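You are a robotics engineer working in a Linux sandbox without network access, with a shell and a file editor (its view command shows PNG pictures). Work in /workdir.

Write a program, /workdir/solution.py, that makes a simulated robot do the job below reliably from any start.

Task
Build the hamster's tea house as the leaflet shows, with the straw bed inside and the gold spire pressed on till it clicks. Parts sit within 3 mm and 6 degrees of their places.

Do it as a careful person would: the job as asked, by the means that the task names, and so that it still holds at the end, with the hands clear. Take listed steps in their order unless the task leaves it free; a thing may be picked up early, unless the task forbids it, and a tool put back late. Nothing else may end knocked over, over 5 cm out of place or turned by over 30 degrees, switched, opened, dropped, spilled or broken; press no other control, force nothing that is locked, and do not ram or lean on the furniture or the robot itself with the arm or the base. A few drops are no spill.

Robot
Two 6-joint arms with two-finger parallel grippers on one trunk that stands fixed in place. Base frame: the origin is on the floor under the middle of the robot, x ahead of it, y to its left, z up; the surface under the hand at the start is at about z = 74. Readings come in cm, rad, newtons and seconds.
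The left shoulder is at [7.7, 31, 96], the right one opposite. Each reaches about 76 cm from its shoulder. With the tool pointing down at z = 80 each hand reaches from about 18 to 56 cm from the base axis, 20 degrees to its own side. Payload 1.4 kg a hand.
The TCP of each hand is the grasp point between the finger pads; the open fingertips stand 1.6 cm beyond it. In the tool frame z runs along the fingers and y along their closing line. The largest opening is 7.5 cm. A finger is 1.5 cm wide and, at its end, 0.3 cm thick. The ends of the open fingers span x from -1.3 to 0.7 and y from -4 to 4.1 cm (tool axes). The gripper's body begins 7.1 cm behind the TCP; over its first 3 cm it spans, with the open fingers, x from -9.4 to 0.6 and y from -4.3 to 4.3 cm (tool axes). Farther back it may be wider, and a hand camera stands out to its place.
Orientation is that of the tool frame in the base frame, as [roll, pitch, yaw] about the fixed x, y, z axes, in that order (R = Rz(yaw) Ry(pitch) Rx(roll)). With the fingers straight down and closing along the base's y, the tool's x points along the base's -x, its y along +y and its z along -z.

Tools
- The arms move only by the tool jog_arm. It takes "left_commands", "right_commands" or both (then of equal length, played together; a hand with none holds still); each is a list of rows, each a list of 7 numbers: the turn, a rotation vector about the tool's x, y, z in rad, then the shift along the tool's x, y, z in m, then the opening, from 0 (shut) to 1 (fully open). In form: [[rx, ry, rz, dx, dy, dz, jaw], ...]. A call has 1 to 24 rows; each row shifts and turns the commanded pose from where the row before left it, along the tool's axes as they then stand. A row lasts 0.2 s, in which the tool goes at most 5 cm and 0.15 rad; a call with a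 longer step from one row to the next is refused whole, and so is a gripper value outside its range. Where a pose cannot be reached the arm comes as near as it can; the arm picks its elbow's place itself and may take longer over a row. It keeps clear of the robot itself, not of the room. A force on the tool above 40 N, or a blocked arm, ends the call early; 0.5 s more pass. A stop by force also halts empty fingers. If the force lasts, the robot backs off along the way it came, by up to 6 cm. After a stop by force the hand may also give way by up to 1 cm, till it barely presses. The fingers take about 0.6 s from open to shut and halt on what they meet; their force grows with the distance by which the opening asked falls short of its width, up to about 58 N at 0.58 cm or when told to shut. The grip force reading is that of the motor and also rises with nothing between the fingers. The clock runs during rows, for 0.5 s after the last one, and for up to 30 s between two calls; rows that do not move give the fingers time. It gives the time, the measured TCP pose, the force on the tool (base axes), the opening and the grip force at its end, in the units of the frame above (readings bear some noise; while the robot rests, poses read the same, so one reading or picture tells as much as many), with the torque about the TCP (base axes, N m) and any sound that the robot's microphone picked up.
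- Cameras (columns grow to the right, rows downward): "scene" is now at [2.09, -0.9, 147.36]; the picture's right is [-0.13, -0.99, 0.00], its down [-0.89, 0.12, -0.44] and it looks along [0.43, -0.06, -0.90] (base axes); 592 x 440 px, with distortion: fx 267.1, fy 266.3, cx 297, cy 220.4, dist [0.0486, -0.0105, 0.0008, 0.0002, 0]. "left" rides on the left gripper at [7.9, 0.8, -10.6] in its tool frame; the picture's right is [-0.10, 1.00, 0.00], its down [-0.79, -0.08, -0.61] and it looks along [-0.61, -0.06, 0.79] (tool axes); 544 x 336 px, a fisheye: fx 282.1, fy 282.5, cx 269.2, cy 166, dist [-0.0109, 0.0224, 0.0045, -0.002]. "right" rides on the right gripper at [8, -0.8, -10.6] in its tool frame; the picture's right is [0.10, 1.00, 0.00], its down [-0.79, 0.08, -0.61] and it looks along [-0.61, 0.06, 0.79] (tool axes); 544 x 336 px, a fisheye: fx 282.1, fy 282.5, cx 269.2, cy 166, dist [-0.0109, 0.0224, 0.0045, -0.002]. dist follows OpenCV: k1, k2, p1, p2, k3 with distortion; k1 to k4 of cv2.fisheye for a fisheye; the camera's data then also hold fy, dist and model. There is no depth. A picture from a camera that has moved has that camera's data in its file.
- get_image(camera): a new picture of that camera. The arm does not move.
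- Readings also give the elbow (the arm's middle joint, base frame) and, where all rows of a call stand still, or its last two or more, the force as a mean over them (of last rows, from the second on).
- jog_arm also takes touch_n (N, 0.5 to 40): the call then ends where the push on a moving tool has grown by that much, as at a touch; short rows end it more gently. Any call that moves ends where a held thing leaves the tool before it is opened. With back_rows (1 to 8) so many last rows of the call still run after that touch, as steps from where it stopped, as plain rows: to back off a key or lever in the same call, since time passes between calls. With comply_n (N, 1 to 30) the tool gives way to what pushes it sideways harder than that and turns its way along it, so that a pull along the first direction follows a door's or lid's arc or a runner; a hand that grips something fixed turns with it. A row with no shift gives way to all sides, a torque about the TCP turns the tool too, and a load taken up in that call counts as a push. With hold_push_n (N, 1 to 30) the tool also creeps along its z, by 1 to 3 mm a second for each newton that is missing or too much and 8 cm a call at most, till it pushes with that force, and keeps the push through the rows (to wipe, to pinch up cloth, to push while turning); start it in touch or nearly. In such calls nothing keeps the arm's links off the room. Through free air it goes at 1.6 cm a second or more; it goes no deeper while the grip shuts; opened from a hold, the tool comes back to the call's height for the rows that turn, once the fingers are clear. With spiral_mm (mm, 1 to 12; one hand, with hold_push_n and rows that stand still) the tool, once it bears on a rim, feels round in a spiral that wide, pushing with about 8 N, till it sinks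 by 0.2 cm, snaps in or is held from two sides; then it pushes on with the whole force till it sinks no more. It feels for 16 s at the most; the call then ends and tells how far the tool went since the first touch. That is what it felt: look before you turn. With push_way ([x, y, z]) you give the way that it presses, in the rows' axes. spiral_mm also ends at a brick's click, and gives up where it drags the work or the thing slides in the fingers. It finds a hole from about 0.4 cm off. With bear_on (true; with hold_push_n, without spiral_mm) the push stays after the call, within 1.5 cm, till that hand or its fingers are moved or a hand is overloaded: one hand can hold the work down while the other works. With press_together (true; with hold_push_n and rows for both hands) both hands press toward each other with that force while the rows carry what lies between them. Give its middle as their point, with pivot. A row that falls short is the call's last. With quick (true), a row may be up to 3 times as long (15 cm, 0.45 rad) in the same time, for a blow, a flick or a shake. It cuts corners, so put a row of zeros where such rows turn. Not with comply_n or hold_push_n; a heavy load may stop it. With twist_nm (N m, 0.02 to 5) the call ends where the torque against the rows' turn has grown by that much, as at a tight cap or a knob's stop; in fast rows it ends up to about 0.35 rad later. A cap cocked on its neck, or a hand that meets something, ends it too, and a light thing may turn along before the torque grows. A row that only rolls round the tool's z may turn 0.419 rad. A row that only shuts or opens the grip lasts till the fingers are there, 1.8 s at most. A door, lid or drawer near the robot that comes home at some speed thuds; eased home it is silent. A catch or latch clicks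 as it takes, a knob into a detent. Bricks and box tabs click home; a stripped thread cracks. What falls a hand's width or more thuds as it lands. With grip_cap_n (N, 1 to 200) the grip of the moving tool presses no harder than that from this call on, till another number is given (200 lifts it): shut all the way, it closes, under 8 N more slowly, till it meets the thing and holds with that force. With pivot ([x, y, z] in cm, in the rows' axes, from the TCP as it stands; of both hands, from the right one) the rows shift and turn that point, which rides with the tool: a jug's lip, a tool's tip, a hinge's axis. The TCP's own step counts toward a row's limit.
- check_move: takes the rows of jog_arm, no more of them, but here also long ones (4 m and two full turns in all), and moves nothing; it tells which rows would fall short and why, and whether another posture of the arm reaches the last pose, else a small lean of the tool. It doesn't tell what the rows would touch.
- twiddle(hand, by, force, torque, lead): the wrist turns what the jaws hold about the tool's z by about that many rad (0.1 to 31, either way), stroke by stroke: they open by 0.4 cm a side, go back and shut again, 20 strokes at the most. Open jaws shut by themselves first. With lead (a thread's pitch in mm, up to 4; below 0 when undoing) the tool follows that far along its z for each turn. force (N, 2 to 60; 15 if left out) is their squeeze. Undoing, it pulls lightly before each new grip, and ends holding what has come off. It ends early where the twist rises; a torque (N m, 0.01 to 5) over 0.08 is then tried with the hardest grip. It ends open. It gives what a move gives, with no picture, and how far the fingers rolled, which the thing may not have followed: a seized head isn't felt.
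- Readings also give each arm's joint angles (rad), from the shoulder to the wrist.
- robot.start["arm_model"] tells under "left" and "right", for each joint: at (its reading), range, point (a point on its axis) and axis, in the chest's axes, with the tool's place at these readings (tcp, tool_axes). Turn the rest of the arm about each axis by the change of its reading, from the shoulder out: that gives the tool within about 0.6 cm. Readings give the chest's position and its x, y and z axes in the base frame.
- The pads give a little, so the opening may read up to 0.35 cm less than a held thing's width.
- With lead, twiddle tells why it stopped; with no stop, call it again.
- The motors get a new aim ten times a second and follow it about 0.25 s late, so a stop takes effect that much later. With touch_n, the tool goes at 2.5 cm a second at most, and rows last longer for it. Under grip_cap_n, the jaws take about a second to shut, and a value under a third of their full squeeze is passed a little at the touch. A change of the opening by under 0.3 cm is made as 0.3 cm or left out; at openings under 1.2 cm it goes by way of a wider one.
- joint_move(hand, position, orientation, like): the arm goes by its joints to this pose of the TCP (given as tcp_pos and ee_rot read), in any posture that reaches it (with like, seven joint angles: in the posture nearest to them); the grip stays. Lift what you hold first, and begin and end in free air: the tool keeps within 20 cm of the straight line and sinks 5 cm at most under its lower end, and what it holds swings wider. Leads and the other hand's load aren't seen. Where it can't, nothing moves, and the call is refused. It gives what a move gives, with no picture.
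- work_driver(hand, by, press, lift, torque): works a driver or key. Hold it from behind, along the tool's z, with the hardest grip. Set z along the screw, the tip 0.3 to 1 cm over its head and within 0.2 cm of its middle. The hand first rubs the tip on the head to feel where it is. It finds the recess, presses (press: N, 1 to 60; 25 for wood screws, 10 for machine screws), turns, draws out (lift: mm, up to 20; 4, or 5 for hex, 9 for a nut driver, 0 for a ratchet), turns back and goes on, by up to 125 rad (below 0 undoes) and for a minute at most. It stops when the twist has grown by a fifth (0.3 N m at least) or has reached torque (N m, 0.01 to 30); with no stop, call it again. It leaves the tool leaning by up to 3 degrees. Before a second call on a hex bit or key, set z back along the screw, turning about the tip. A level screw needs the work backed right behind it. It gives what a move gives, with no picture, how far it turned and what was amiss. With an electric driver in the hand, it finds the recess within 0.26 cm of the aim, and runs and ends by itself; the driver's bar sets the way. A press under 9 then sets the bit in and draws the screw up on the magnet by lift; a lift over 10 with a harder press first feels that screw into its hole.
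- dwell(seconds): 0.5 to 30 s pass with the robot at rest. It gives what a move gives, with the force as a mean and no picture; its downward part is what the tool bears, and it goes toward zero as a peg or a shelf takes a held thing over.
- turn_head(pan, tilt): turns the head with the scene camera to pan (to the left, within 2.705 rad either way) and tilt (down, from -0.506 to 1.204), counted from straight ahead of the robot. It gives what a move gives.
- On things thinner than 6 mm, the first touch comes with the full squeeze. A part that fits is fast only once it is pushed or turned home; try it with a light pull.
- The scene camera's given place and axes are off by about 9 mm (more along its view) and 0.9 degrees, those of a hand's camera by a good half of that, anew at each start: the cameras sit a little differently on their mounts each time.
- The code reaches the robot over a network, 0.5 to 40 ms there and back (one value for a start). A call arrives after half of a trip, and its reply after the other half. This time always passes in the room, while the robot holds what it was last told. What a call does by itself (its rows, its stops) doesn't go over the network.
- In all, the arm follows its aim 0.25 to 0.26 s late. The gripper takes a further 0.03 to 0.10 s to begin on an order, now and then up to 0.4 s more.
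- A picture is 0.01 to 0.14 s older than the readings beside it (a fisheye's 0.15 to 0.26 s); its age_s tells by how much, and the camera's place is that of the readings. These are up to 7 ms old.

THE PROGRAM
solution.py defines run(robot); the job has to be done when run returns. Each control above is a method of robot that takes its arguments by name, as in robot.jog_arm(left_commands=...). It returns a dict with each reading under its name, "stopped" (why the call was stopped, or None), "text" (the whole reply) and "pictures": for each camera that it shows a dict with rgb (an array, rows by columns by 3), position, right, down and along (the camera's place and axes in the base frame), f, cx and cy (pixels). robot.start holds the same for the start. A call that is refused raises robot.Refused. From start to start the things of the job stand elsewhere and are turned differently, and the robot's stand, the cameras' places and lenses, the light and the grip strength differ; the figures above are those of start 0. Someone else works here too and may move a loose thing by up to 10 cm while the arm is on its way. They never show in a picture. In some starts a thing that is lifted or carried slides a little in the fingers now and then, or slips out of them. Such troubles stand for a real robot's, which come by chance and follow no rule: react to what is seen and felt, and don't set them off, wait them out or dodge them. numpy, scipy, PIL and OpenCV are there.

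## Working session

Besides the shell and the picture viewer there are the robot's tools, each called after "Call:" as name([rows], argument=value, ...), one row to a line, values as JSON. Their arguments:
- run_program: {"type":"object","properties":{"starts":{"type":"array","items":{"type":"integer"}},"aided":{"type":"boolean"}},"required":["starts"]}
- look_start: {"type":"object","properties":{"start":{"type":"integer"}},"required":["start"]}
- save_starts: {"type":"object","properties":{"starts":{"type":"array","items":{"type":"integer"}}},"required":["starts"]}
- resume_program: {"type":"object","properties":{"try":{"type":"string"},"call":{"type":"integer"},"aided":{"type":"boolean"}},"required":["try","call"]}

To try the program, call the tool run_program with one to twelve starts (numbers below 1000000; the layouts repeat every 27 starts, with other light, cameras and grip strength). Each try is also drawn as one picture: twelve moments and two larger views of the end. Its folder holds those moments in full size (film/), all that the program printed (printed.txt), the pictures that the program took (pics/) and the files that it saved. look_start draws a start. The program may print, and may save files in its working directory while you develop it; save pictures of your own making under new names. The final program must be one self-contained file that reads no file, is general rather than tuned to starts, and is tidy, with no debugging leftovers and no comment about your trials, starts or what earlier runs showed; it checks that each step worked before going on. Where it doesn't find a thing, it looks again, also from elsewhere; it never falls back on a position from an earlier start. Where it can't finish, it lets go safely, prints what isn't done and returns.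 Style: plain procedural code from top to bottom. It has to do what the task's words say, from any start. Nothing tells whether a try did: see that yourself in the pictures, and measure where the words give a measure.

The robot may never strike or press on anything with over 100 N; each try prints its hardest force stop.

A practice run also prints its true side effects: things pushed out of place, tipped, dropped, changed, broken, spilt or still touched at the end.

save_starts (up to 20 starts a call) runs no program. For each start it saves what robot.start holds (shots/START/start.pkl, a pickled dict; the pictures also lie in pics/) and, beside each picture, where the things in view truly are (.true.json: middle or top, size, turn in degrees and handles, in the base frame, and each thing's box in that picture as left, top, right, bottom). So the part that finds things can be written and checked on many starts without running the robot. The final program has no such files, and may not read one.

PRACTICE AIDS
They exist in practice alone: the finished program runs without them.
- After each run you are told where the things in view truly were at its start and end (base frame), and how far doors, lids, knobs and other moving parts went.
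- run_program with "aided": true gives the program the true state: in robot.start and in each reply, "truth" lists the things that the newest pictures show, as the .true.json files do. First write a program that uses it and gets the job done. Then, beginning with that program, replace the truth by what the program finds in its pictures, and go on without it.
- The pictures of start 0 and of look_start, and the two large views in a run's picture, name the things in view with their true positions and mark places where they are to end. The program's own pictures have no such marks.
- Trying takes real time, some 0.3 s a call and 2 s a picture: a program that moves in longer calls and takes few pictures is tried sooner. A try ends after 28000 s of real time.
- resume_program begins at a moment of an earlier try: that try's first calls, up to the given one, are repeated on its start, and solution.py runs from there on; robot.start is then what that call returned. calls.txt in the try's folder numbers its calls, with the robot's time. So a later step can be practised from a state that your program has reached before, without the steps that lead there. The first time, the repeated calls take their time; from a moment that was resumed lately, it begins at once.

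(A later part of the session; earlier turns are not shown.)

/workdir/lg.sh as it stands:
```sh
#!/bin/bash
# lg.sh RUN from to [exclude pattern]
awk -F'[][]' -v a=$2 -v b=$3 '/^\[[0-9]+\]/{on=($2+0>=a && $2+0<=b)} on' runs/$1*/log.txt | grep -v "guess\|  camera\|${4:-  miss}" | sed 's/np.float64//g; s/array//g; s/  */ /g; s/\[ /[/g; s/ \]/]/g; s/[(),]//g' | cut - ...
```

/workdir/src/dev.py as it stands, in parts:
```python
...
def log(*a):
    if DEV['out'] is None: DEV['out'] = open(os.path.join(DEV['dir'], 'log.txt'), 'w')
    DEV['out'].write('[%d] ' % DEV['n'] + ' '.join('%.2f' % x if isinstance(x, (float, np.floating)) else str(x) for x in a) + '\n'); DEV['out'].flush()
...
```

Call:
run_program(starts=[27,28,29,30,32,34,35,36,38,39,40,45])

```text
start 27: the program ran to its end; ended at 1467 s after 1085 calls; force stops 0; side effects: house spire is still touched; picture: runs/017_start27/film.png
truly, at the start (base frame, cm): straw bed block middle [24.9, 9.9, 76.3], turned -11.0 degrees; grooved corner post middle [49.1, 14.0, 80.3], turned -90.0 degrees; grooved corner post middle [49.1, 19.8, 80.3], turned -90.0 degrees; grooved corner post middle [49.1, 25.6, 80.3], turned -90.0 degrees; grooved corner post middle [49.1, 31.4, 80.3], turned -90.0 degrees; paper-paned wall middle [42.5, 26.0, 79.2], turned -90.0 degrees; round-window wall middle [29.1, 18.5, 79.2], turned -90.0 degrees; round-window wall middle [29.1, 29.5, 79.2], turned -90.0 degrees; doorway wall middle [36.5, 17.5, 79.2], turned -90.0 degrees; wide lower roof middle [43.5, -24.0, 77.1], turned -90.0 degrees; red upper storey middle [24.6, -42.0, 77.5], turned 163.0 degrees; pointed top roof middle [26.8, -19.9, 78.2], turned 111.0 degrees; veranda railing middle [34.8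, -36.5, 77.5], turned -90.0 degrees; veranda railing middle [29.3, -36.5, 77.5], turned -90.0 degrees; gold roof spire middle [51.9, -37.3, 76.4], turned -98.0 degrees; tea house floor middle [37.3, -4.0, 76.4], turned -90.0 degrees
truly, at the end (base frame, cm): straw bed block middle [38.8, -4.0, 77.5], turned -90.0 degrees; grooved corner post middle [43.0, -9.5, 80.5], turned 180.0 degrees; grooved corner post middle [34.5, -9.5, 80.5], turned 180.0 degrees; grooved corner post middle [43.0, 1.3, 80.5], turned -89.0 degrees; grooved corner post middle [34.6, 1.4, 80.5], turned -90.0 degrees; paper-paned wall middle [43.0, -4.1, 80.4], turned -90.0 degrees; round-window wall middle [38.7, -9.5, 80.4], turned 179.0 degrees; round-window wall middle [38.8, 1.4, 80.4], turned -180.0 degrees; doorway wall middle [34.6, -4.1, 80.4], turned -90.0 degrees; wide lower roof middle [38.8, -4.1, 84.8], turned -90.0 degrees; red upper storey middle [38.7, -4.1, 86.4], turned 0.0 degrees; pointed top roof middle [38.7, -4.2, 89.9], turned 180.0 degrees; veranda railing middle [30.6, 1.0, 77.7], turned 90.0 degrees; veranda railing middle [30.6, -9.0, 77.7], turned 90.0 degrees; gold roof spire middle [37.6, -20.2, 76.4], turned 90.0 degrees; tea house floor middle [37.3, -4.0, 76.4], turned -90.0 degrees
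^^^^^^^^^^^^^^^^^
  File "solution.py", line 797, in command
    reply = S['robot'].jog_arm(**{arm['name'] + '_commands': rows[first:first + 24]}, **options)
  File "solution.py", line 148, in call
    if time.time() - DEV['t0'] > DEV.get('limit', 3300): raise TimeoutError('dev limit')
                                                         ^^^^^^^^^^^^^^^^^^^^^^^^^^^^^^^
TimeoutError: dev limit

done [0, 1, 2, 3, 4, 5, 6, 7, 8, 9, 10, 11, 12, 13]

start 28: the program ran to its end; ended at 1594 s after 1057 calls; force stops 0; side effects: none; picture: runs/017_start28/film.png
truly, at the start (base frame, cm): straw bed block middle [28.7, 34.6, 76.3], turned 100.0 degrees; grooved corner post middle [54.1, 19.0, 80.3], turned -90.0 degrees; grooved corner post middle [54.1, 24.8, 80.3], turned -90.0 degrees; grooved corner post middle [54.1, 30.6, 80.3], turned -90.0 degrees; grooved corner post middle [54.1, 36.4, 80.3], turned -90.0 degrees; paper-paned wall middle [47.5, 31.0, 79.2], turned -90.0 degrees; round-window wall middle [34.1, 23.5, 79.2], turned -90.0 degrees; round-window wall middle [34.1, 34.5, 79.2], turned -90.0 degrees; doorway wall middle [41.5, 22.5, 79.2], turned -90.0 degrees; wide lower roof middle [48.5, -19.0, 77.1], turned -90.0 degrees; red upper storey middle [47.3, -39.2, 77.1], turned 33.0 degrees; pointed top roof middle [32.3, -15.8, 78.2], turned -175.0 degrees; veranda railing middle [39.8, -31.5, 77.5], turned -90.0 degrees; veranda railing middle [34.3, -31.5, 77.5], turned -90.0 degrees; gold roof spire middle [29.8, -29.6, 76.4], turned 2.0 degrees; tea house floor middle [42.3, 1.0, 76.4], turned -90.0 degrees
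truly, at the end (base frame, cm): straw bed block middle [43.8, 1.0, 77.5], turned 90.0 degrees; grooved corner post middle [48.0, -4.4, 80.5], turned -90.0 degrees; grooved corner post middle [39.6, -4.4, 80.5], turned -90.0 degrees; grooved corner post middle [48.0, 6.4, 80.5], turned -90.0 degrees; grooved corner post middle [39.6, 6.4, 80.5], turned -90.0 degrees; paper-paned wall middle [48.0, 0.9, 80.4], turned 90.0 degrees; round-window wall middle [43.7, -4.4, 80.4], turned 0.0 degrees; round-window wall middle [43.7, 6.4, 80.4], turned -180.0 degrees; doorway wall middle [39.6, 0.9, 80.4], turned -90.0 degrees; wide lower roof middle [43.8, 0.9, 84.8], turned -90.0 degrees; red upper storey middle [43.9, 0.9, 86.4], turned 90.0 degrees; pointed top roof middle [43.9, 0.9, 89.9], turned -179.0 degrees; veranda railing middle [35.6, 6.0, 77.7], turned 90.0 degrees; veranda railing middle [35.6, -4.0, 77.7], turned 90.0 degrees; gold roof spire middle [38.0, 16.9, 77.3], turned -162.0 degrees; tea house floor middle [42.3, 1.0, 76.4], turned -90.0 degrees
^^^^^^^^^^^^^^^^^
  File "solution.py", line 797, in command
    reply = S['robot'].jog_arm(**{arm['name'] + '_commands': rows[first:first + 24]}, **options)
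  File "solution.py", line 148, in call
    if time.time() - DEV['t0'] > DEV.get('limit', 3300): raise TimeoutError('dev limit')
                                                         ^^^^^^^^^^^^^^^^^^^^^^^^^^^^^^^
TimeoutError: dev limit

done [0, 1, 2, 3, 4, 5, 6, 7, 8, 9, 10, 11, 12, 13]

start 29: the program ran to its end; ended at 1336 s after 1199 calls; force stops 0; side effects: house rail1 is still touched; picture: runs/017_start29/film.png
truly, at the start (base frame, cm): straw bed block middle [36.7, 12.5, 76.0], turned -103.0 degrees; grooved corner post middle [64.1, 24.0, 80.3], turned -90.0 degrees; grooved corner post middle [64.1, 29.8, 80.3], turned -90.0 degrees; grooved corner post middle [64.1, 35.6, 80.3], turned -90.0 degrees; grooved corner post middle [64.1, 41.4, 80.3], turned -90.0 degrees; paper-paned wall middle [57.5, 36.0, 79.2], turned -90.0 degrees; round-window wall middle [44.1, 28.5, 79.2], turned -90.0 degrees; round-window wall middle [44.1, 39.5, 79.2], turned -90.0 degrees; doorway wall middle [51.5, 27.5, 79.2], turned -90.0 degrees; wide lower roof middle [58.5, -14.0, 77.1], turned -90.0 degrees; red upper storey middle [57.5, -34.7, 76.9], turned -117.0 degrees; pointed top roof middle [40.7, -16.7, 78.2], turned 86.0 degrees; veranda railing middle [49.8, -26.5, 77.5], turned -90.0 degrees; veranda railing middle [44.3, -26.5, 77.5], turned -90.0 degrees; gold roof spire middle [40.7, -1.1, 76.4], turned -2.0 degrees; tea house floor middle [52.3, 6.0, 76.4], turned -90.0 degrees
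truly, at the end (base frame, cm): straw bed block middle [53.8, 6.1, 77.5], turned 89.0 degrees; grooved corner post middle [58.0, 0.2, 80.6], turned -90.0 degrees; grooved corner post middle [49.7, 0.2, 80.6], turned -90.0 degrees; grooved corner post middle [58.1, 11.8, 80.6], turned -90.0 degrees; grooved corner post middle [49.6, 11.8, 80.6], turned -90.0 degrees; paper-paned wall middle [58.0, 6.2, 81.0], turned -91.0 degrees; round-window wall middle [53.9, 0.2, 80.4], turned 1.0 degrees; round-window wall middle [53.9, 11.8, 80.4], turned -179.0 degrees; doorway wall middle [49.6, 6.0, 80.8], turned -89.0 degrees; wide lower roof middle [58.5, -14.0, 77.1], turned -90.0 degrees; pointed top roof middle [40.7, -16.7, 78.2], turned 86.0 degrees; veranda railing middle [45.6, 11.0, 77.7], turned -90.0 degrees; veranda railing middle [45.3, 1.2, 80.7], turned -88.0 degrees; gold roof spire middle [40.7, -1.1, 76.4], turned -2.0 degrees; tea house floor middle [52.3, 6.0, 76.4], turned -90.0 degrees; tea house kit board middle [52.3, 6.0, 75.4], turned -90.0 degrees
'motor']] * rows)
  File "solution.py", line 797, in command
    reply = S['robot'].jog_arm(**{arm['name'] + '_commands': rows[first:first + 24]}, **options)
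  File "solution.py", line 148, in call
    if time.time() - DEV['t0'] > DEV.get('limit', 3300): raise TimeoutError('dev limit')
                                                         ^^^^^^^^^^^^^^^^^^^^^^^^^^^^^^^
TimeoutError: dev limit

done [0, 1, 2, 3, 4, 5, 6, 7, 8, 9]

start 30: the program ran to its end; ended at 1481 s after 1091 calls; force stops 0; side effects: none; picture: runs/017_start30/film.png
truly, at the start (base frame, cm): straw bed block middle [31.1, 2.4, 75.8], turned -162.0 degrees; grooved corner post middle [59.1, 19.0, 80.3], turned -90.0 degrees; grooved corner post middle [59.1, 24.8, 80.3], turned -90.0 degrees; grooved corner post middle [59.1, 30.6, 80.3], turned -90.0 degrees; grooved corner post middle [59.1, 36.4, 80.3], turned -90.0 degrees; paper-paned wall middle [52.5, 31.0, 79.2], turned -90.0 degrees; round-window wall middle [39.1, 23.5, 79.2], turned -90.0 degrees; round-window wall middle [39.1, 34.5, 79.2], turned -90.0 degrees; doorway wall middle [46.5, 22.5, 79.2], turned -90.0 degrees; wide lower roof middle [53.5, -19.0, 77.1], turned -90.0 degrees; red upper storey middle [42.5, -40.0, 76.9], turned -72.0 degrees; pointed top roof middle [35.2, -17.4, 78.2], turned -180.0 degrees; veranda railing middle [44.8, -31.5, 77.5], turned -90.0 degrees; veranda railing middle [39.3, -31.5, 77.5], turned -90.0 degrees; gold roof spire middle [49.8, -31.5, 76.4], turned -72.0 degrees; tea house floor middle [47.3, 1.0, 76.4], turned -90.0 degrees
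truly, at the end (base frame, cm): straw bed block middle [48.8, 1.0, 77.5], turned 90.0 degrees; grooved corner post middle [53.1, -4.3, 80.5], turned -90.0 degrees; grooved corner post middle [44.7, -4.4, 80.5], turned -89.0 degrees; grooved corner post middle [53.1, 6.5, 80.5], turned -90.0 degrees; grooved corner post middle [44.6, 6.5, 80.5], turned -90.0 degrees; paper-paned wall middle [53.1, 1.1, 80.4], turned 90.0 degrees; round-window wall middle [48.9, -4.3, 80.4], turned 0.0 degrees; doorway wall middle [44.7, 1.0, 80.4], turned -90.0 degrees; wide lower roof middle [48.8, 1.0, 84.9], turned -90.0 degrees; red upper storey middle [48.9, 1.1, 86.4], turned 0.0 degrees; pointed top roof middle [48.9, 1.1, 90.0], turned -90.0 degrees; veranda railing middle [40.7, 6.1, 77.7], turned -90.0 degrees; veranda railing middle [40.7, -3.9, 77.7], turned -90.0 degrees; gold roof spire middle [48.9, 1.1, 93.2], turned 3.0 degrees
done [0, 1, 2, 3, 4, 5, 6, 7, 8, 9, 10, 11, 12, 13, 14]

start 32: the program ran to its end; ended at 1420 s after 1306 calls; force stops 0; side effects: house back is still touched; picture: runs/017_start32/film.png
truly, at the start (base frame, cm): straw bed block middle [27.4, 20.8, 76.3], turned -70.0 degrees; grooved corner post middle [54.1, 24.0, 80.3], turned -90.0 degrees; grooved corner post middle [54.1, 29.8, 80.3], turned -90.0 degrees; grooved corner post middle [54.1, 35.6, 80.3], turned -90.0 degrees; grooved corner post middle [54.1, 41.4, 80.3], turned -90.0 degrees; paper-paned wall middle [47.5, 36.0, 79.2], turned -90.0 degrees; round-window wall middle [34.1, 28.5, 79.2], turned -90.0 degrees; round-window wall middle [34.1, 39.5, 79.2], turned -90.0 degrees; doorway wall middle [41.5, 27.5, 79.2], turned -90.0 degrees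; wide lower roof middle [48.5, -14.0, 77.1], turned -90.0 degrees; red upper storey middle [46.2, -31.8, 77.5], turned 0.0 degrees; pointed top roof middle [27.9, -11.7, 78.2], turned -103.0 degrees; veranda railing middle [39.8, -26.5, 77.5], turned -90.0 degrees; veranda railing middle [34.3, -26.5, 77.5], turned -90.0 degrees; gold roof spire middle [32.7, -36.0, 74.7], turned -80.0 degrees; tea house floor middle [42.3, 6.0, 76.4], turned -90.0 degrees
truly, at the end (base frame, cm): straw bed block middle [43.7, 6.1, 77.5], turned -90.0 degrees; grooved corner post middle [47.9, 0.6, 80.5], turned -89.0 degrees; grooved corner post middle [39.5, 0.6, 80.5], turned -90.0 degrees; grooved corner post middle [48.0, 11.4, 80.5], turned -91.0 degrees; grooved corner post middle [39.5, 11.4, 80.5], turned -90.0 degrees; paper-paned wall middle [48.2, 5.8, 89.1], turned 90.0 degrees; round-window wall middle [43.7, 0.6, 80.4], turned 179.0 degrees; round-window wall middle [43.7, 11.4, 80.4], turned -179.0 degrees; doorway wall middle [39.5, 6.0, 80.4], turned -90.0 degrees; wide lower roof middle [48.5, -14.0, 77.1], turned -90.0 degrees; red upper storey middle [46.2, -31.8, 77.5], turned 0.0 degrees; pointed top roof middle [27.9, -11.7, 78.2], turned -103.0 degrees; veranda railing middle [39.8, -26.5, 77.5], turned -90.0 degrees; veranda railing middle [34.3, -26.5, 77.5], turned -90.0 degrees; tea house floor middle [42.3, 6.0, 76.4], turned -90.0 degrees; tea house kit board middle [42.3, 6.0, 75.4], turned -90.0 degrees
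^^^^^^^^^^^^^^^^^
  File "solution.py", line 797, in command
    reply = S['robot'].jog_arm(**{arm['name'] + '_commands': rows[first:first + 24]}, **options)
  File "solution.py", line 148, in call
    if time.time() - DEV['t0'] > DEV.get('limit', 3300): raise TimeoutError('dev limit')
                                                         ^^^^^^^^^^^^^^^^^^^^^^^^^^^^^^^
TimeoutError: dev limit

done [0, 1, 2, 3, 4, 5, 6, 7]

start 34: the program ran to its end; ended at 1060 s after 983 calls; force stops 0; side effects: house side0 is still touched; picture: runs/017_start34/film.png
truly, at the start (base frame, cm): straw bed block middle [34.5, 8.0, 76.3], turned -126.0 degrees; grooved corner post middle [59.1, 24.0, 80.3], turned -90.0 degrees; grooved corner post middle [59.1, 29.8, 80.3], turned -90.0 degrees; grooved corner post middle [59.1, 35.6, 80.3], turned -90.0 degrees; grooved corner post middle [59.1, 41.4, 80.3], turned -90.0 degrees; paper-paned wall middle [52.5, 36.0, 79.2], turned -90.0 degrees; round-window wall middle [39.1, 28.5, 79.2], turned -90.0 degrees; round-window wall middle [39.1, 39.5, 79.2], turned -90.0 degrees; doorway wall middle [46.5, 27.5, 79.2], turned -90.0 degrees; wide lower roof middle [59.7, -33.4, 76.6], turned -2.0 degrees; red upper storey middle [33.1, -30.3, 77.5], turned -155.0 degrees; pointed top roof middle [34.0, -10.8, 78.2], turned -78.0 degrees; veranda railing middle [44.8, -26.5, 77.5], turned -90.0 degrees; veranda railing middle [39.3, -26.5, 77.5], turned -90.0 degrees; gold roof spire middle [47.4, -31.6, 76.4], turned -23.0 degrees; tea house floor middle [47.3, 6.0, 76.4], turned -90.0 degrees
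truly, at the end (base frame, cm): straw bed block middle [48.8, 6.1, 77.5], turned -91.0 degrees; grooved corner post middle [52.9, 0.5, 80.5], turned -92.0 degrees; grooved corner post middle [44.3, 0.8, 80.6], turned -90.0 degrees; grooved corner post middle [53.1, 11.3, 80.5], turned -91.0 degrees; grooved corner post middle [44.7, 11.4, 80.5], turned -91.0 degrees; round-window wall middle [48.1, 0.8, 88.5], turned 179.0 degrees; round-window wall middle [39.1, 39.5, 79.2], turned -90.0 degrees; wide lower roof middle [59.7, -33.5, 76.6], turned -1.0 degrees; red upper storey middle [33.1, -30.3, 77.5], turned -155.0 degrees; pointed top roof middle [34.0, -10.8, 78.2], turned -78.0 degrees; veranda railing middle [44.8, -26.5, 77.5], turned -90.0 degrees; veranda railing middle [39.3, -26.5, 77.5], turned -90.0 degrees; gold roof spire middle [47.5, -31.4, 76.4], turned 64.0 degrees; tea house floor middle [47.3, 6.0, 76.4], turned -91.0 degrees; tea house kit board middle [47.3, 6.0, 75.4], turned -90.0 degrees; tea house leaflet middle [74.9, 5.8, 87.3], turned -93.0 degrees
e_view
    return make_view(S['robot'].get_image(camera=camera)['pictures'][camera], camera, parent)
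                     ~~~~~~~~~~~~~~~~~~~~^^^^^^^^^^^^^^^
  File "solution.py", line 148, in call
    if time.time() - DEV['t0'] > DEV.get('limit', 3300): raise TimeoutError('dev limit')
                                                         ^^^^^^^^^^^^^^^^^^^^^^^^^^^^^^^
TimeoutError: dev limit

done [0, 1, 2, 3, 4]

start 35: the program ran to its end; ended at 1508 s after 1131 calls; force stops 0; side effects: none; picture: runs/017_start35/film.png
truly, at the start (base frame, cm): straw bed block middle [46.8, 8.8, 76.3], turned 95.0 degrees; grooved corner post middle [54.1, 14.0, 80.3], turned -90.0 degrees; grooved corner post middle [54.1, 19.8, 80.3], turned -90.0 degrees; grooved corner post middle [54.1, 25.6, 80.3], turned -90.0 degrees; grooved corner post middle [54.1, 31.4, 80.3], turned -90.0 degrees; paper-paned wall middle [47.5, 26.0, 79.2], turned -90.0 degrees; round-window wall middle [34.1, 18.5, 79.2], turned -90.0 degrees; round-window wall middle [34.1, 29.5, 79.2], turned -90.0 degrees; doorway wall middle [41.5, 17.5, 79.2], turned -90.0 degrees; wide lower roof middle [48.5, -24.0, 77.1], turned -90.0 degrees; red upper storey middle [44.6, -46.7, 76.5], turned 104.0 degrees; pointed top roof middle [30.0, -21.5, 78.2], turned -170.0 degrees; veranda railing middle [39.8, -36.5, 77.5], turned -90.0 degrees; veranda railing middle [34.3, -36.5, 77.5], turned -90.0 degrees; gold roof spire middle [61.2, -40.0, 74.6], turned -153.0 degrees; tea house floor middle [42.3, -4.0, 76.4], turned -90.0 degrees
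truly, at the end (base frame, cm): straw bed block middle [43.9, -4.0, 77.5], turned 90.0 degrees; grooved corner post middle [48.1, -9.3, 80.5], turned -90.0 degrees; grooved corner post middle [39.7, -9.4, 80.5], turned 180.0 degrees; grooved corner post middle [39.7, 1.4, 80.5], turned -89.0 degrees; paper-paned wall middle [48.1, -3.9, 80.4], turned -90.0 degrees; round-window wall middle [43.9, -9.3, 80.4], turned -180.0 degrees; round-window wall middle [43.9, 1.5, 80.4], turned -180.0 degrees; doorway wall middle [39.7, -3.9, 80.4], turned -90.0 degrees; wide lower roof middle [44.0, -3.9, 84.8], turned -90.0 degrees; red upper storey middle [44.0, -3.9, 86.4], turned -180.0 degrees; pointed top roof middle [44.0, -3.9, 89.9], turned -90.0 degrees; veranda railing middle [35.7, 1.1, 77.7], turned 90.0 degrees; veranda railing middle [35.7, -8.9, 77.7], turned 90.0 degrees; gold roof spire middle [33.9, -20.0, 76.3], turned -123.0 degrees; tea house floor middle [42.4, -4.0, 76.4], turned -90.0 degrees; tea house kit board middle [42.3, -4.0, 75.4], turned -90.0 degrees
^^^^^^^^^^^^^^^^^
  File "solution.py", line 797, in command
    reply = S['robot'].jog_arm(**{arm['name'] + '_commands': rows[first:first + 24]}, **options)
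  File "solution.py", line 148, in call
    if time.time() - DEV['t0'] > DEV.get('limit', 3300): raise TimeoutError('dev limit')
                                                         ^^^^^^^^^^^^^^^^^^^^^^^^^^^^^^^
TimeoutError: dev limit

done [0, 1, 2, 3, 4, 5, 6, 7, 8, 9, 10, 11, 12, 13]

start 36: the program ran to its end; ended at 2117 s after 1357 calls; force stops 0; side effects: house side0 is still touched; picture: runs/017_start36/film.png
truly, at the start (base frame, cm): straw bed block middle [33.9, 11.0, 76.3], turned 124.0 degrees; grooved corner post middle [59.1, 9.0, 80.3], turned -90.0 degrees; grooved corner post middle [59.1, 14.8, 80.3], turned -90.0 degrees; grooved corner post middle [59.1, 20.6, 80.3], turned -90.0 degrees; grooved corner post middle [59.1, 26.4, 80.3], turned -90.0 degrees; paper-paned wall middle [52.5, 21.0, 79.2], turned -90.0 degrees; round-window wall middle [39.1, 13.5, 79.2], turned -90.0 degrees; round-window wall middle [39.1, 24.5, 79.2], turned -90.0 degrees; doorway wall middle [46.5, 12.5, 79.2], turned -90.0 degrees; wide lower roof middle [57.9, -46.4, 76.8], turned 77.0 degrees; red upper storey middle [42.5, -50.4, 76.7], turned -82.0 degrees; pointed top roof middle [38.8, -25.5, 78.2], turned -90.0 degrees; veranda railing middle [44.8, -41.5, 77.5], turned -90.0 degrees; veranda railing middle [39.3, -41.5, 77.5], turned -90.0 degrees; gold roof spire middle [34.2, -18.8, 76.4], turned 11.0 degrees; tea house floor middle [47.3, -9.0, 76.4], turned -90.0 degrees
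truly, at the end (base frame, cm): straw bed block middle [48.9, -8.9, 77.5], turned 90.0 degrees; grooved corner post middle [53.0, -14.3, 80.5], turned -91.0 degrees; grooved corner post middle [44.6, -14.3, 80.5], turned 180.0 degrees; grooved corner post middle [53.0, -3.5, 80.5], turned -90.0 degrees; grooved corner post middle [44.6, -3.5, 80.5], turned -90.0 degrees; paper-paned wall middle [52.5, 21.0, 79.2], turned -90.0 degrees; round-window wall middle [48.9, -14.1, 88.7], turned -180.0 degrees; round-window wall middle [39.1, 24.5, 79.2], turned -90.0 degrees; doorway wall middle [46.5, 12.5, 79.2], turned -90.0 degrees; wide lower roof middle [57.9, -46.4, 76.8], turned 77.0 degrees; red upper storey middle [42.5, -50.4, 76.7], turned -83.0 degrees; pointed top roof middle [38.8, -25.5, 78.2], turned -90.0 degrees; veranda railing middle [44.8, -41.5, 77.5], turned -90.0 degrees; veranda railing middle [39.3, -41.5, 77.5], turned -90.0 degrees; gold roof spire middle [34.2, -18.5, 76.4], turned 91.0 degrees; tea house floor middle [47.3, -9.0, 76.4], turned -90.0 degrees
e_view
    return make_view(S['robot'].get_image(camera=camera)['pictures'][camera], camera, parent)
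                     ~~~~~~~~~~~~~~~~~~~~^^^^^^^^^^^^^^^
  File "solution.py", line 148, in call
    if time.time() - DEV['t0'] > DEV.get('limit', 3300): raise TimeoutError('dev limit')
                                                         ^^^^^^^^^^^^^^^^^^^^^^^^^^^^^^^
TimeoutError: dev limit

done [0, 1, 2, 3, 4]

start 38: the program ran to its end; ended at 1459 s after 1185 calls; force stops 0; side effects: none; picture: runs/017_start38/film.png
truly, at the start (base frame, cm): straw bed block middle [53.2, 34.6, 76.3], turned 5.0 degrees; grooved corner post middle [59.1, 14.0, 80.3], turned -90.0 degrees; grooved corner post middle [59.1, 19.8, 80.3], turned -90.0 degrees; grooved corner post middle [59.1, 25.6, 80.3], turned -90.0 degrees; grooved corner post middle [59.1, 31.4, 80.3], turned -90.0 degrees; paper-paned wall middle [52.5, 26.0, 79.2], turned -90.0 degrees; round-window wall middle [39.1, 18.5, 79.2], turned -90.0 degrees; round-window wall middle [39.1, 29.5, 79.2], turned -90.0 degrees; doorway wall middle [46.5, 17.5, 79.2], turned -90.0 degrees; wide lower roof middle [53.5, -24.0, 77.1], turned -90.0 degrees; red upper storey middle [59.5, -45.5, 76.7], turned 106.0 degrees; pointed top roof middle [38.8, -20.5, 78.2], turned -90.0 degrees; veranda railing middle [44.8, -36.5, 77.5], turned -90.0 degrees; veranda railing middle [39.3, -36.5, 77.5], turned -90.0 degrees; gold roof spire middle [33.3, -5.2, 76.4], turned 0.0 degrees; tea house floor middle [47.3, -4.0, 76.4], turned -90.0 degrees
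truly, at the end (base frame, cm): straw bed block middle [48.9, -3.9, 77.5], turned 90.0 degrees; grooved corner post middle [53.1, -9.3, 80.5], turned -89.0 degrees; grooved corner post middle [44.6, -9.3, 80.5], turned 180.0 degrees; grooved corner post middle [44.7, 1.5, 80.5], turned -90.0 degrees; paper-paned wall middle [53.1, -3.9, 80.4], turned -90.0 degrees; round-window wall middle [48.9, -9.3, 80.4], turned -180.0 degrees; round-window wall middle [48.9, 1.5, 80.4], turned 0.0 degrees; doorway wall middle [44.6, -3.9, 80.4], turned -90.0 degrees; wide lower roof middle [48.9, -3.9, 84.8], turned -90.0 degrees; red upper storey middle [48.9, -3.8, 86.4], turned 90.0 degrees; pointed top roof middle [49.0, -3.8, 89.9], turned -90.0 degrees; veranda railing middle [40.7, 1.1, 77.7], turned 90.0 degrees; veranda railing middle [40.7, -8.9, 77.7], turned 90.0 degrees; gold roof spire middle [33.4, -5.0, 76.4], turned 74.0 degrees; tea house floor middle [47.4, -3.9, 76.4], turned -90.0 degrees; tea house kit board middle [47.3, -4.0, 75.4], turned -90.0 degrees
^^^^^^^^^^^^^^^^^
  File "solution.py", line 797, in command
    reply = S['robot'].jog_arm(**{arm['name'] + '_commands': rows[first:first + 24]}, **options)
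  File "solution.py", line 148, in call
    if time.time() - DEV['t0'] > DEV.get('limit', 3300): raise TimeoutError('dev limit')
                                                         ^^^^^^^^^^^^^^^^^^^^^^^^^^^^^^^
TimeoutError: dev limit

done [0, 1, 2, 3, 4, 5, 6, 7, 8, 9, 10, 11, 12, 13]

start 39: the program ran to its end; ended at 569 s after 231 calls; force stops 0; side effects: none; picture: runs/017_start39/film.png
truly, at the start (base frame, cm): straw bed block middle [42.4, 21.9, 76.3], turned 169.0 degrees; grooved corner post middle [54.1, 9.0, 80.3], turned -90.0 degrees; grooved corner post middle [54.1, 14.8, 80.3], turned -90.0 degrees; grooved corner post middle [54.1, 20.6, 80.3], turned -90.0 degrees; grooved corner post middle [54.1, 26.4, 80.3], turned -90.0 degrees; paper-paned wall middle [47.5, 21.0, 79.2], turned -90.0 degrees; round-window wall middle [34.1, 13.5, 79.2], turned -90.0 degrees; round-window wall middle [34.1, 24.5, 79.2], turned -90.0 degrees; doorway wall middle [41.5, 12.5, 79.2], turned -90.0 degrees; wide lower roof middle [48.5, -29.0, 77.1], turned -90.0 degrees; red upper storey middle [45.5, -47.8, 77.5], turned -17.0 degrees; pointed top roof middle [29.8, -26.6, 78.2], turned -9.0 degrees; veranda railing middle [39.8, -41.5, 77.5], turned -90.0 degrees; veranda railing middle [34.3, -41.5, 77.5], turned -90.0 degrees; gold roof spire middle [39.0, -21.2, 76.4], turned -18.0 degrees; tea house floor middle [42.3, -9.0, 76.4], turned -90.0 degrees
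truly, at the end (base frame, cm): straw bed block middle [47.2, 12.4, 76.3], turned 151.0 degrees; grooved corner post middle [54.1, 9.0, 80.3], turned -90.0 degrees; grooved corner post middle [54.1, 14.8, 80.3], turned -90.0 degrees; grooved corner post middle [54.1, 20.6, 80.3], turned -90.0 degrees; grooved corner post middle [54.1, 26.4, 80.3], turned -90.0 degrees; paper-paned wall middle [47.5, 21.0, 79.2], turned -90.0 degrees; round-window wall middle [34.1, 13.5, 79.2], turned -90.0 degrees; round-window wall middle [34.1, 24.5, 79.2], turned -90.0 degrees; doorway wall middle [41.5, 12.2, 79.2], turned -90.0 degrees; wide lower roof middle [48.5, -29.0, 77.1], turned -90.0 degrees; red upper storey middle [45.5, -47.8, 77.5], turned -17.0 degrees; pointed top roof middle [29.8, -26.6, 78.2], turned -9.0 degrees; veranda railing middle [39.8, -41.5, 77.5], turned -90.0 degrees; veranda railing middle [34.3, -41.5, 77.5], turned -90.0 degrees; gold roof spire middle [39.1, -21.0, 76.4], turned 71.0 degrees; tea house floor middle [42.3, -9.0, 76.4], turned -90.0 degrees
^^^^^^^^^^^^^^^^^^^^^^^^^^^^^^^^^^^^^^^^^^^^^^^^^^^^^^^^^^^^^^^^^^^^^^^^^^^^^^^^^^^^^
  File "solution.py", line 1876, in bring
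    arm = pick(part, seats)
  File "solution.py", line 1591, in pick
    plan = approach(part, seats)
  File "solution.py", line 1550, in approach
    raise Trouble('there is no way to grip the ' + part['kind']['name'])
<run_path>.Trouble: there is no way to grip the bed

done []

start 40: the program ran to its end; ended at 1430 s after 1216 calls; force stops 0; side effects: house eaves is still touched; house eaves does not stay where it was left; picture: runs/017_start40/film.png
truly, at the start (base frame, cm): straw bed block middle [37.5, 18.5, 76.3], turned -23.0 degrees; grooved corner post middle [59.1, 24.0, 80.3], turned -90.0 degrees; grooved corner post middle [59.1, 29.8, 80.3], turned -90.0 degrees; grooved corner post middle [59.1, 35.6, 80.3], turned -90.0 degrees; grooved corner post middle [59.1, 41.4, 80.3], turned -90.0 degrees; paper-paned wall middle [52.5, 36.0, 79.2], turned -90.0 degrees; round-window wall middle [39.1, 28.5, 79.2], turned -90.0 degrees; round-window wall middle [39.1, 39.5, 79.2], turned -90.0 degrees; doorway wall middle [46.5, 27.5, 79.2], turned -90.0 degrees; wide lower roof middle [53.5, -14.0, 77.1], turned -90.0 degrees; red upper storey middle [44.7, -35.2, 76.8], turned 55.0 degrees; pointed top roof middle [39.1, -12.1, 78.2], turned 21.0 degrees; veranda railing middle [44.8, -26.5, 77.5], turned -90.0 degrees; veranda railing middle [39.3, -26.5, 77.5], turned -90.0 degrees; gold roof spire middle [62.5, 4.5, 76.4], turned 69.0 degrees; tea house floor middle [47.3, 6.0, 76.4], turned -90.0 degrees
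truly, at the end (base frame, cm): straw bed block middle [48.9, 5.9, 77.5], turned -90.0 degrees; grooved corner post middle [53.3, 0.7, 80.6], turned -90.0 degrees; grooved corner post middle [44.9, 0.8, 80.6], turned -90.0 degrees; grooved corner post middle [53.4, 11.6, 80.6], turned -90.0 degrees; grooved corner post middle [44.9, 11.6, 80.6], turned -90.0 degrees; paper-paned wall middle [53.4, 6.2, 80.5], turned 90.0 degrees; round-window wall middle [49.1, 11.6, 80.6], turned 180.0 degrees; doorway wall middle [44.9, 6.2, 80.6], turned -90.0 degrees; wide lower roof middle [49.4, 6.4, 85.5], turned -90.0 degrees; red upper storey middle [44.7, -35.3, 76.8], turned 56.0 degrees; pointed top roof middle [39.1, -12.1, 78.2], turned 21.0 degrees; veranda railing middle [40.6, 11.0, 77.7], turned -90.0 degrees; veranda railing middle [40.6, 0.9, 77.7], turned -90.0 degrees; gold roof spire middle [36.0, -6.5, 76.3], turned 3.0 degrees; tea house floor middle [47.3, 6.0, 76.4], turned -90.0 degrees; tea house kit board middle [47.3, 6.0, 75.4], turned -90.0 degrees
^^^^^^^^^^^^^^^^^
  File "solution.py", line 797, in command
    reply = S['robot'].jog_arm(**{arm['name'] + '_commands': rows[first:first + 24]}, **options)
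  File "solution.py", line 148, in call
    if time.time() - DEV['t0'] > DEV.get('limit', 3300): raise TimeoutError('dev limit')
                                                         ^^^^^^^^^^^^^^^^^^^^^^^^^^^^^^^
TimeoutError: dev limit

done [0, 1, 2, 3, 4, 5, 6, 7, 8, 9, 10]

start 45: the program ran to its end; ended at 1455 s after 1093 calls; force stops 0; side effects: house spire is still touched; picture: runs/017_start45/film.png
truly, at the start (base frame, cm): straw bed block middle [28.2, -8.0, 76.3], turned -98.0 degrees; grooved corner post middle [54.1, 14.0, 80.3], turned -90.0 degrees; grooved corner post middle [54.1, 19.8, 80.3], turned -90.0 degrees; grooved corner post middle [54.1, 25.6, 80.3], turned -90.0 degrees; grooved corner post middle [54.1, 31.4, 80.3], turned -90.0 degrees; paper-paned wall middle [47.5, 26.0, 79.2], turned -90.0 degrees; round-window wall middle [34.1, 18.5, 79.2], turned -90.0 degrees; round-window wall middle [34.1, 29.5, 79.2], turned -90.0 degrees; doorway wall middle [41.5, 17.5, 79.2], turned -90.0 degrees; wide lower roof middle [48.5, -24.0, 77.1], turned -90.0 degrees; red upper storey middle [36.7, -23.3, 77.5], turned 20.0 degrees; pointed top roof middle [27.6, -40.2, 78.2], turned -173.0 degrees; veranda railing middle [39.8, -36.5, 77.5], turned -90.0 degrees; veranda railing middle [34.3, -36.5, 77.5], turned -90.0 degrees; gold roof spire middle [54.6, -4.7, 76.4], turned 19.0 degrees; tea house floor middle [42.3, -4.0, 76.4], turned -90.0 degrees
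truly, at the end (base frame, cm): straw bed block middle [43.8, -4.1, 77.5], turned -90.0 degrees; grooved corner post middle [48.1, -9.4, 80.5], turned -90.0 degrees; grooved corner post middle [39.7, -9.4, 80.5], turned -178.0 degrees; grooved corner post middle [48.1, 1.4, 80.5], turned -89.0 degrees; grooved corner post middle [39.7, 1.4, 80.5], turned -90.0 degrees; paper-paned wall middle [48.1, -4.0, 80.4], turned -89.0 degrees; round-window wall middle [43.9, -9.4, 80.4], turned 180.0 degrees; round-window wall middle [43.8, 1.4, 80.4], turned 0.0 degrees; doorway wall middle [39.6, -4.0, 80.4], turned -90.0 degrees; wide lower roof middle [43.9, -4.0, 84.8], turned -90.0 degrees; red upper storey middle [44.0, -4.1, 86.4], turned 0.0 degrees; pointed top roof middle [44.0, -4.1, 89.9], turned 0.0 degrees; veranda railing middle [35.7, 1.0, 77.7], turned 90.0 degrees; veranda railing middle [35.7, -9.0, 77.7], turned 90.0 degrees; gold roof spire middle [34.4, 11.7, 78.3], turned -45.0 degrees; tea house floor middle [42.4, -4.0, 76.4], turned -90.0 degrees
e_view
    return make_view(S['robot'].get_image(camera=camera)['pictures'][camera], camera, parent)
                     ~~~~~~~~~~~~~~~~~~~~^^^^^^^^^^^^^^^
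  File "solution.py", line 148, in call
    if time.time() - DEV['t0'] > DEV.get('limit', 3300): raise TimeoutError('dev limit')
                                                         ^^^^^^^^^^^^^^^^^^^^^^^^^^^^^^^
TimeoutError: dev limit

done [0, 1, 2, 3, 4, 5, 6, 7, 8, 9, 10, 11, 12, 13]
```

```bash
cd /workdir; cat /tmp/t8.txt | cut -c1-220; for s in 27 28 29 30 32 34 35 36 38 39 40 45; do python3 - $s <<'EOF'
import sys,re
s=sys.argv[1]; L=open(f'/workdir/runs/017_start{s}/log.txt').read().split('\n'); o=s+': '; last=0; name=''; ins=0
for l in L:
    m=re.match(r'\[(\d+)\] (.*)',l)
    if not m: continue
    n,t=int(m[1]),m[2]
    if t.startswith('====='):
        if name: o+='%s:%d%s '%(name,n-last,'x%d'%ins if ins>1 else '')
        name=t.split()[2] if 'step' in t else 's'; last=n; ins=0
    elif t.startswith('lowered'): ins+=1
    elif t.startswith('TROUBLE'): o+='<%d %s> '%(n,t[12:40])
    elif t.startswith('STOP'): o+='<%d STOP> '%n
print(o[:700])
EOF
done
```

```text
10 F[42.3, 6.0]  spir:NONE[441s] | l0/0 l15/15 l15/15 l15/15 l15/15 l15/15 l15/15 l15/15 l22/22 r15/15 r15/15 r22/22 r12/30 l15/15 spir:NONE[54s]
13 F[47.3, 6.0]  spir:NONE[267s] | l15/15[3s] l30/30 l22/22 l22/22 l22/22 l22/22 l15/15 l15/15 l37/37 r22/22 r15/15 r30/30 r30/37 l22/22 spir:NONE[30s]
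21 F[52.3, 6.0]  | l22/22 l37/37 l30/30 l30/30 l37/37 l37/37 l22/22 l22/22 l15/15(15)>l59/59d1.2(10)[3s] r30/30 r15/15 r45/45 l37/37 l30/30 r37/37(8)>l30/30[21s]
 8 F[42.3, -4.0] ? | l15/15[3s] l37/37 l22/22 l15/15 l15/15 r30/30 l15/15 l15/15 l37/37 r15/15 r15/15 r15/15 r37/37(5)>r15/15[3s] r0/0 r32/15(10)>r52/37[27s]
 4 F[42.3, 11.0] ? | r9/45 l15/15 l15/15 l15/15 l15/15 l15/15 l15/15 l15/15 l15/15 r22/22 r15/15 r30/30 r37/37 l15/15 r23/30(5)>l7/7[8s]
20 F[47.3, -9.0] ? | r30/30 l30/30(3)>r15/15 l37/37 l37/37 l22/22 r30/30 l30/30 l30/30 l15/15(4)>r30/30 r15/15 r15/15 r22/22 r15/15 r15/15 r45/30(7)>r22/22[23s]
26 F[52.3, 6.0]  | l22/22 l37/37 l30/30 l30/30 l37/37 l37/37 l22/22 l22/22 l15/15(15)>l45/45d4.5(10)[3s] r30/30 r15/15 r52/52 r45/45 l30/30 r15/60(9)>l30/30[31s]
22 F[42.3, -4.0]  | l15/15 l37/37 l22/22 l15/15 l15/15 r30/30 l15/15 l15/15 l37/37 r15/15 r15/15 r15/15 r15/15 r15/15 r32/52(8)>r15/15[20s]
24 F[37.3, -9.0]  | r22/22 r37/37 l22/22 l15/15 l15/15 r15/15 l22/22 l15/15 l30/30 r15/15 r0/0 r15/15 r22/7 r22/22 r10/7(13)>r30/45(9)>r7/7[68s]
 5 F[42.3, 6.0]  | l7/7 l15/15 l15/15 l15/15 l15/15 l15/15 l15/15 l15/15 l22/22 r15/15 r15/15 r22/22 r22/22 l15/15 r4/22(11)>r22/52(8)>l15/15[53s]
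 7 F[47.3, 6.0] ? | l15/15 l30/30 l22/22 l22/22 l22/22 l22/22 l15/15 l15/15 l37/37 r22/22 r15/15 r30/30 l45/45 l22/22 r7/15(10)>l52/37[15s]
16 F[47.3, 6.0]  | l15/15 l30/30 l22/22 l22/22 l22/22 l22/22 l15/15 l15/15 l37/37 r22/22 r15/15 r30/30 r18/37 l22/22 r10/7(10)>l52/37[17s]
27: s:5 0:55 1:84 2:57 3:93x2 4:57 5:85 6:73 7:85 8:72 9:52 10:60 11:51 12:60 13:71 14:104 
28: s:5 0:52 1:94 2:54 3:71 4:67 5:69 6:65 7:62 8:52 9:48 10:56 11:66 12:53 13:58 <933 spire has rolled away> <1030 spire does not lie still> 14:164 
29: s:5 0:50 1:66 2:56 3:67 4:57 5:78 6:62 7:109 <901 wall does not go in> 8:560x15 9:47 10:21 
30: s:18 0:56 1:108 2:40 3:40 4:57 5:100 6:70 7:75 8:55 9:61 10:53 11:67 12:46 13:56 <959 spire has rolled away> 14:167 
32: s:5 0:80 1:60 2:57 3:58 4:56 5:64 6:59 7:60 <831 wall does not go in> <1253 wall has not stayed in its p> 8:786x16 
34: s:5 0:41 1:66 2:56 3:42 4:65 <776 wall does not go in> 5:687x12 
35: s:10 0:66 1:50 2:54 3:157x3 4:47 5:69 6:96 7:79 8:77 9:70 10:52 11:58 12:65 13:64 14:96 
36: s:5 <108 bed does not lie still> <204 bed does not lie still> <300 bed does not lie still> <396 bed does not lie still> <492 bed does not lie still> 0:605 1:370x9 2:41 3:61 4:57 5:197x5 
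38: s:5 0:115x2 1:127x2 2:59 3:52 4:61 5:83 6:63 7:76 8:176x3 9:108x2 10:58 11:51 12:61 13:51 14:18 
39: s:5 <100 bed does not lie still> <178 bed does not lie still> <197 STOP> <198 bed has slipped from the fin> <207 e is no way to grip the bed> <213 e is no way to grip the bed> <219 e is no way to grip the bed> <225 e is no way to grip the bed> <231 e is no way to grip the bed> 0:204 
40: s:63 0:63 1:264x7 2:61 3:72 4:65 5:91 6:71 7:65 8:112 9:73 10:59 11:136 
45: s:53 0:70 1:73 2:93x2 3:62 4:72 5:62 6:80 7:76 8:55 9:75 10:71 11:49 12:66 13:59 14:56 
```

```bash
cd /workdir && ./lg.sh 017_start34 296 400 "  miss\|widen\|follow" 135 | head -90
```

```text
[297] look ['left' 0.73 [0.06 -0.06 0.17 -0.09 -0.26 -0.04] 'right' 0.79 [0.  -0.  -0.01 0.01 0.  -0.]]
[297] part post 0.68 [0.04 -0.02 -0. -0.31 -0.25 -0.69] t [-2.66 5.38 1.2] r [-0.3 -0.3 -0.7]
[297] placed 0.68 [-0.04 0.02 0. 0.31 0.25 0.69]
[297] ===== step 5 wall robot t 375.40 real 853.67 cpu 47.16
[297] plan left 0.51 open 2.56 lean 30.00 t [-8.2 22.33 6.5] r [-110.4 110.4 29.6] to t [1.5 -5.4 1.2] r [-0. -0. -90.] 7.2 0
[301] look ['left' 0.69 [0.01 -0.66 -0.14 -1.62 -0.28 0.59]]
[301] part wall 0.83 [0.01 0.01 -0. -0.06 -0.13 -0.05] t [-8.19 22.51 -0.] r [-0.1 -0.1 -0.]
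[304] look ['left' 0.71 [-0.09 0.05 -0.15 0.02 0.31 0.05]]
[304] part wall 0.85 [-0.01 0.09 -0. 0.27 0. 0.16] t [-8.2 22.61 -0.] r [0.2 -0.1 0.1]
[309] grasp miss [0.06 -0.05 -0.03 -0.01 -0. 0.]
[310] gap 0.35 force 30.80
[313] watch t [-2.42 -23.32 17.18] r [-81.1 105.7 39.8]
[317] look ['left' 0.71 [-0.21 -0.3  -0.21 0.36 -0.25 -0.58] 'right' 0.67 [-0.15 0.14 -0.01 0.21 0.07 0.25]]
[317] part wall 0.79 [0.16 0.02 0.08 -0.71 0.07 -0.26] t [0.99 -5.53 10.69] r [0.5 0. -89.5]
[317] line up 0 [0.59 0.07 -1.84 -0.65 -0.14 -0.47]
[328] look ['left' 0.74 [0.17 0.33 0.  0.11 -0.11 0.44] 'right' 0.67 [0.02 -0.08 0.05 -0.05 -0.05 -0.16]]
[328] part wall 0.74 [0.02 -0. -0.04 0.23 5.28 -0.17] t [1.14 -5.13 9.14] r [-4. 3.7 -89.4]
[328] line up 1 [0.44 -0.34 -0.29 -0.11 -5.31 -0.48]
[338] look ['left' 0.7 [-0.07 -0.19 0.  -0.09 -0.05 -0.35] 'right' 0.68 [0.1  -0.02 0.08 -0.  -0.14 -0.04]]
[338] part wall 0.77 [0.06 0. -0.09 -0.04 6.85 0.06] t [0.72 -5.62 8.95] r [-4.7 4.6 -90.2]
[338] line up 2 [0.86 0.15 -0.09 -0.31 -6.29 0.31]
[351] look ['left' 0.66 [0.03 -0.01 -0.02 -0.17 -0.05 -0.09] 'right' 0.72 [0.04 -0.02 0.06 0.06 -0.11 -0.16]]
[351] part wall 0.74 [0.06 -0. -0.05 0.05 4.26 -0.05] t [1.13 -5.55 8.95] r [-2.9 2.4 -89.9]
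[351] line up 3 [0.46 0.07 -0.1 -0. -3.79 -0.01]
[358] look ['left' 0.72 [-0.04 0.1  -0.09 0.26 0.13 -0.11] 'right' 0.77 [0.01 0.01 -0.01 0.02 0.06 -0.]]
[358] part wall 0.74 [0.03 0. -0.05 0.01 5.06 -0.15] t [0.94 -5.3 8.78] r [-3.3 4. -89.8]
[358] line up 4 [0.64 -0.18 0.07 -0.84 -5.04 -0.13]
[362] look ['left' 0.64 [0.02 -0.08 0.22 -0.27 -0.2  -0.1] 'right' 0.68 [-0.01 0.  0.  0.01 -0.02 -0.02]]
[362] part wall 0.73 [-0.06 -0. -0.04 -0.06 2.4 0.18] t [1.33 -5.59 9.27] r [-1.9 0.7 -89.8]
[362] line up 5 [0.25 0.11 -0.42 0.38 -2.05 -0.15]
[370] look ['left' 0.7 [0.07 0.01 0.09 -0.03 -0.23 0.1] 'right' 0.74 [0.01 -0.  0.02 -0.01 -0.03 0.01]]
[370] part wall 0.59 [0.1 -0.01 -0.04 0.33 5.15 -0.76] t [1.06 -5.54 9.02] r [-5.2 2.6 -89.8]
[370] lower 7.82 [0.44 0.14 -7.82 1.64 -4.93 -0.17] F [0.5 -0.5 0.6]
[371] lower 7.51 [0.63 -0.05 -7.51 1.23 -5.03 -0.3] F [-2.5 2.1 -0.8]
[372] lower 7.42 [0.65 -0.05 -7.42 1.03 -4.75 -0.29] F [-1.6 1.0 -2.0]
[373] lower 7.43 [0.61 0.04 -7.43 0.96 -4.19 -0.38] F [-0.3 0.9 -0.4]
[374] lower 7.47 [0.6 0.16 -7.47 0.97 -3.81 -0.21] F [0.8 -0.1 -0.5]
[375] lower 7.48 [0.44 0.12 -7.48 0.94 -3.3 -0.29] F [-0.1 0.0 -0.1]
[376] lower 7.86 [-0.12 0.29 -7.86 0.93 -1.66 -0.55] F [1.7 -1.7 0.1]
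[377] lower 7.80 [-0.07 0.17 -7.8 -0.47 -1.05 -0.6] F [0.9 -2.1 1.9]
[378] lower 7.74 [-0.03 0.05 -7.74 -0.97 -0.85 -0.97] F [1.1 -0.6 0.9]
[382] look ['left' 0.54 [-0.04 0.05 -0.32 0.2  0.26 -0.11] 'right' 0.68 [-0.  -0.  0.01 -0.  0.  -0.02]]
[382] part wall 0.71 [0.06 0. -0.01 0. 2.1 0.11] t [1.28 -5.45 8.67] r [-1.4 3.3 -89.2]
[382] lowered 7.47 [0.22 0.05 -7.47 -1.18 -3. -0.75]
[386] look ['left' 0.6 [0.08 -0.11 0.33 -0.3  -0.39 -0.] 'right' 0.77 [0.01 0.01 -0.  -0.01 0.01 -0.]]
[386] part wall 0.79 [-0.21 -0. 0.02 -0.44 6.79 0.68] t [0.64 -5.33 9.56] r [-6.1 9.7 -88.8]
[386] line up 0 [0.95 -0.15 -0.7 -2.69 -10.38 -0.9]
```

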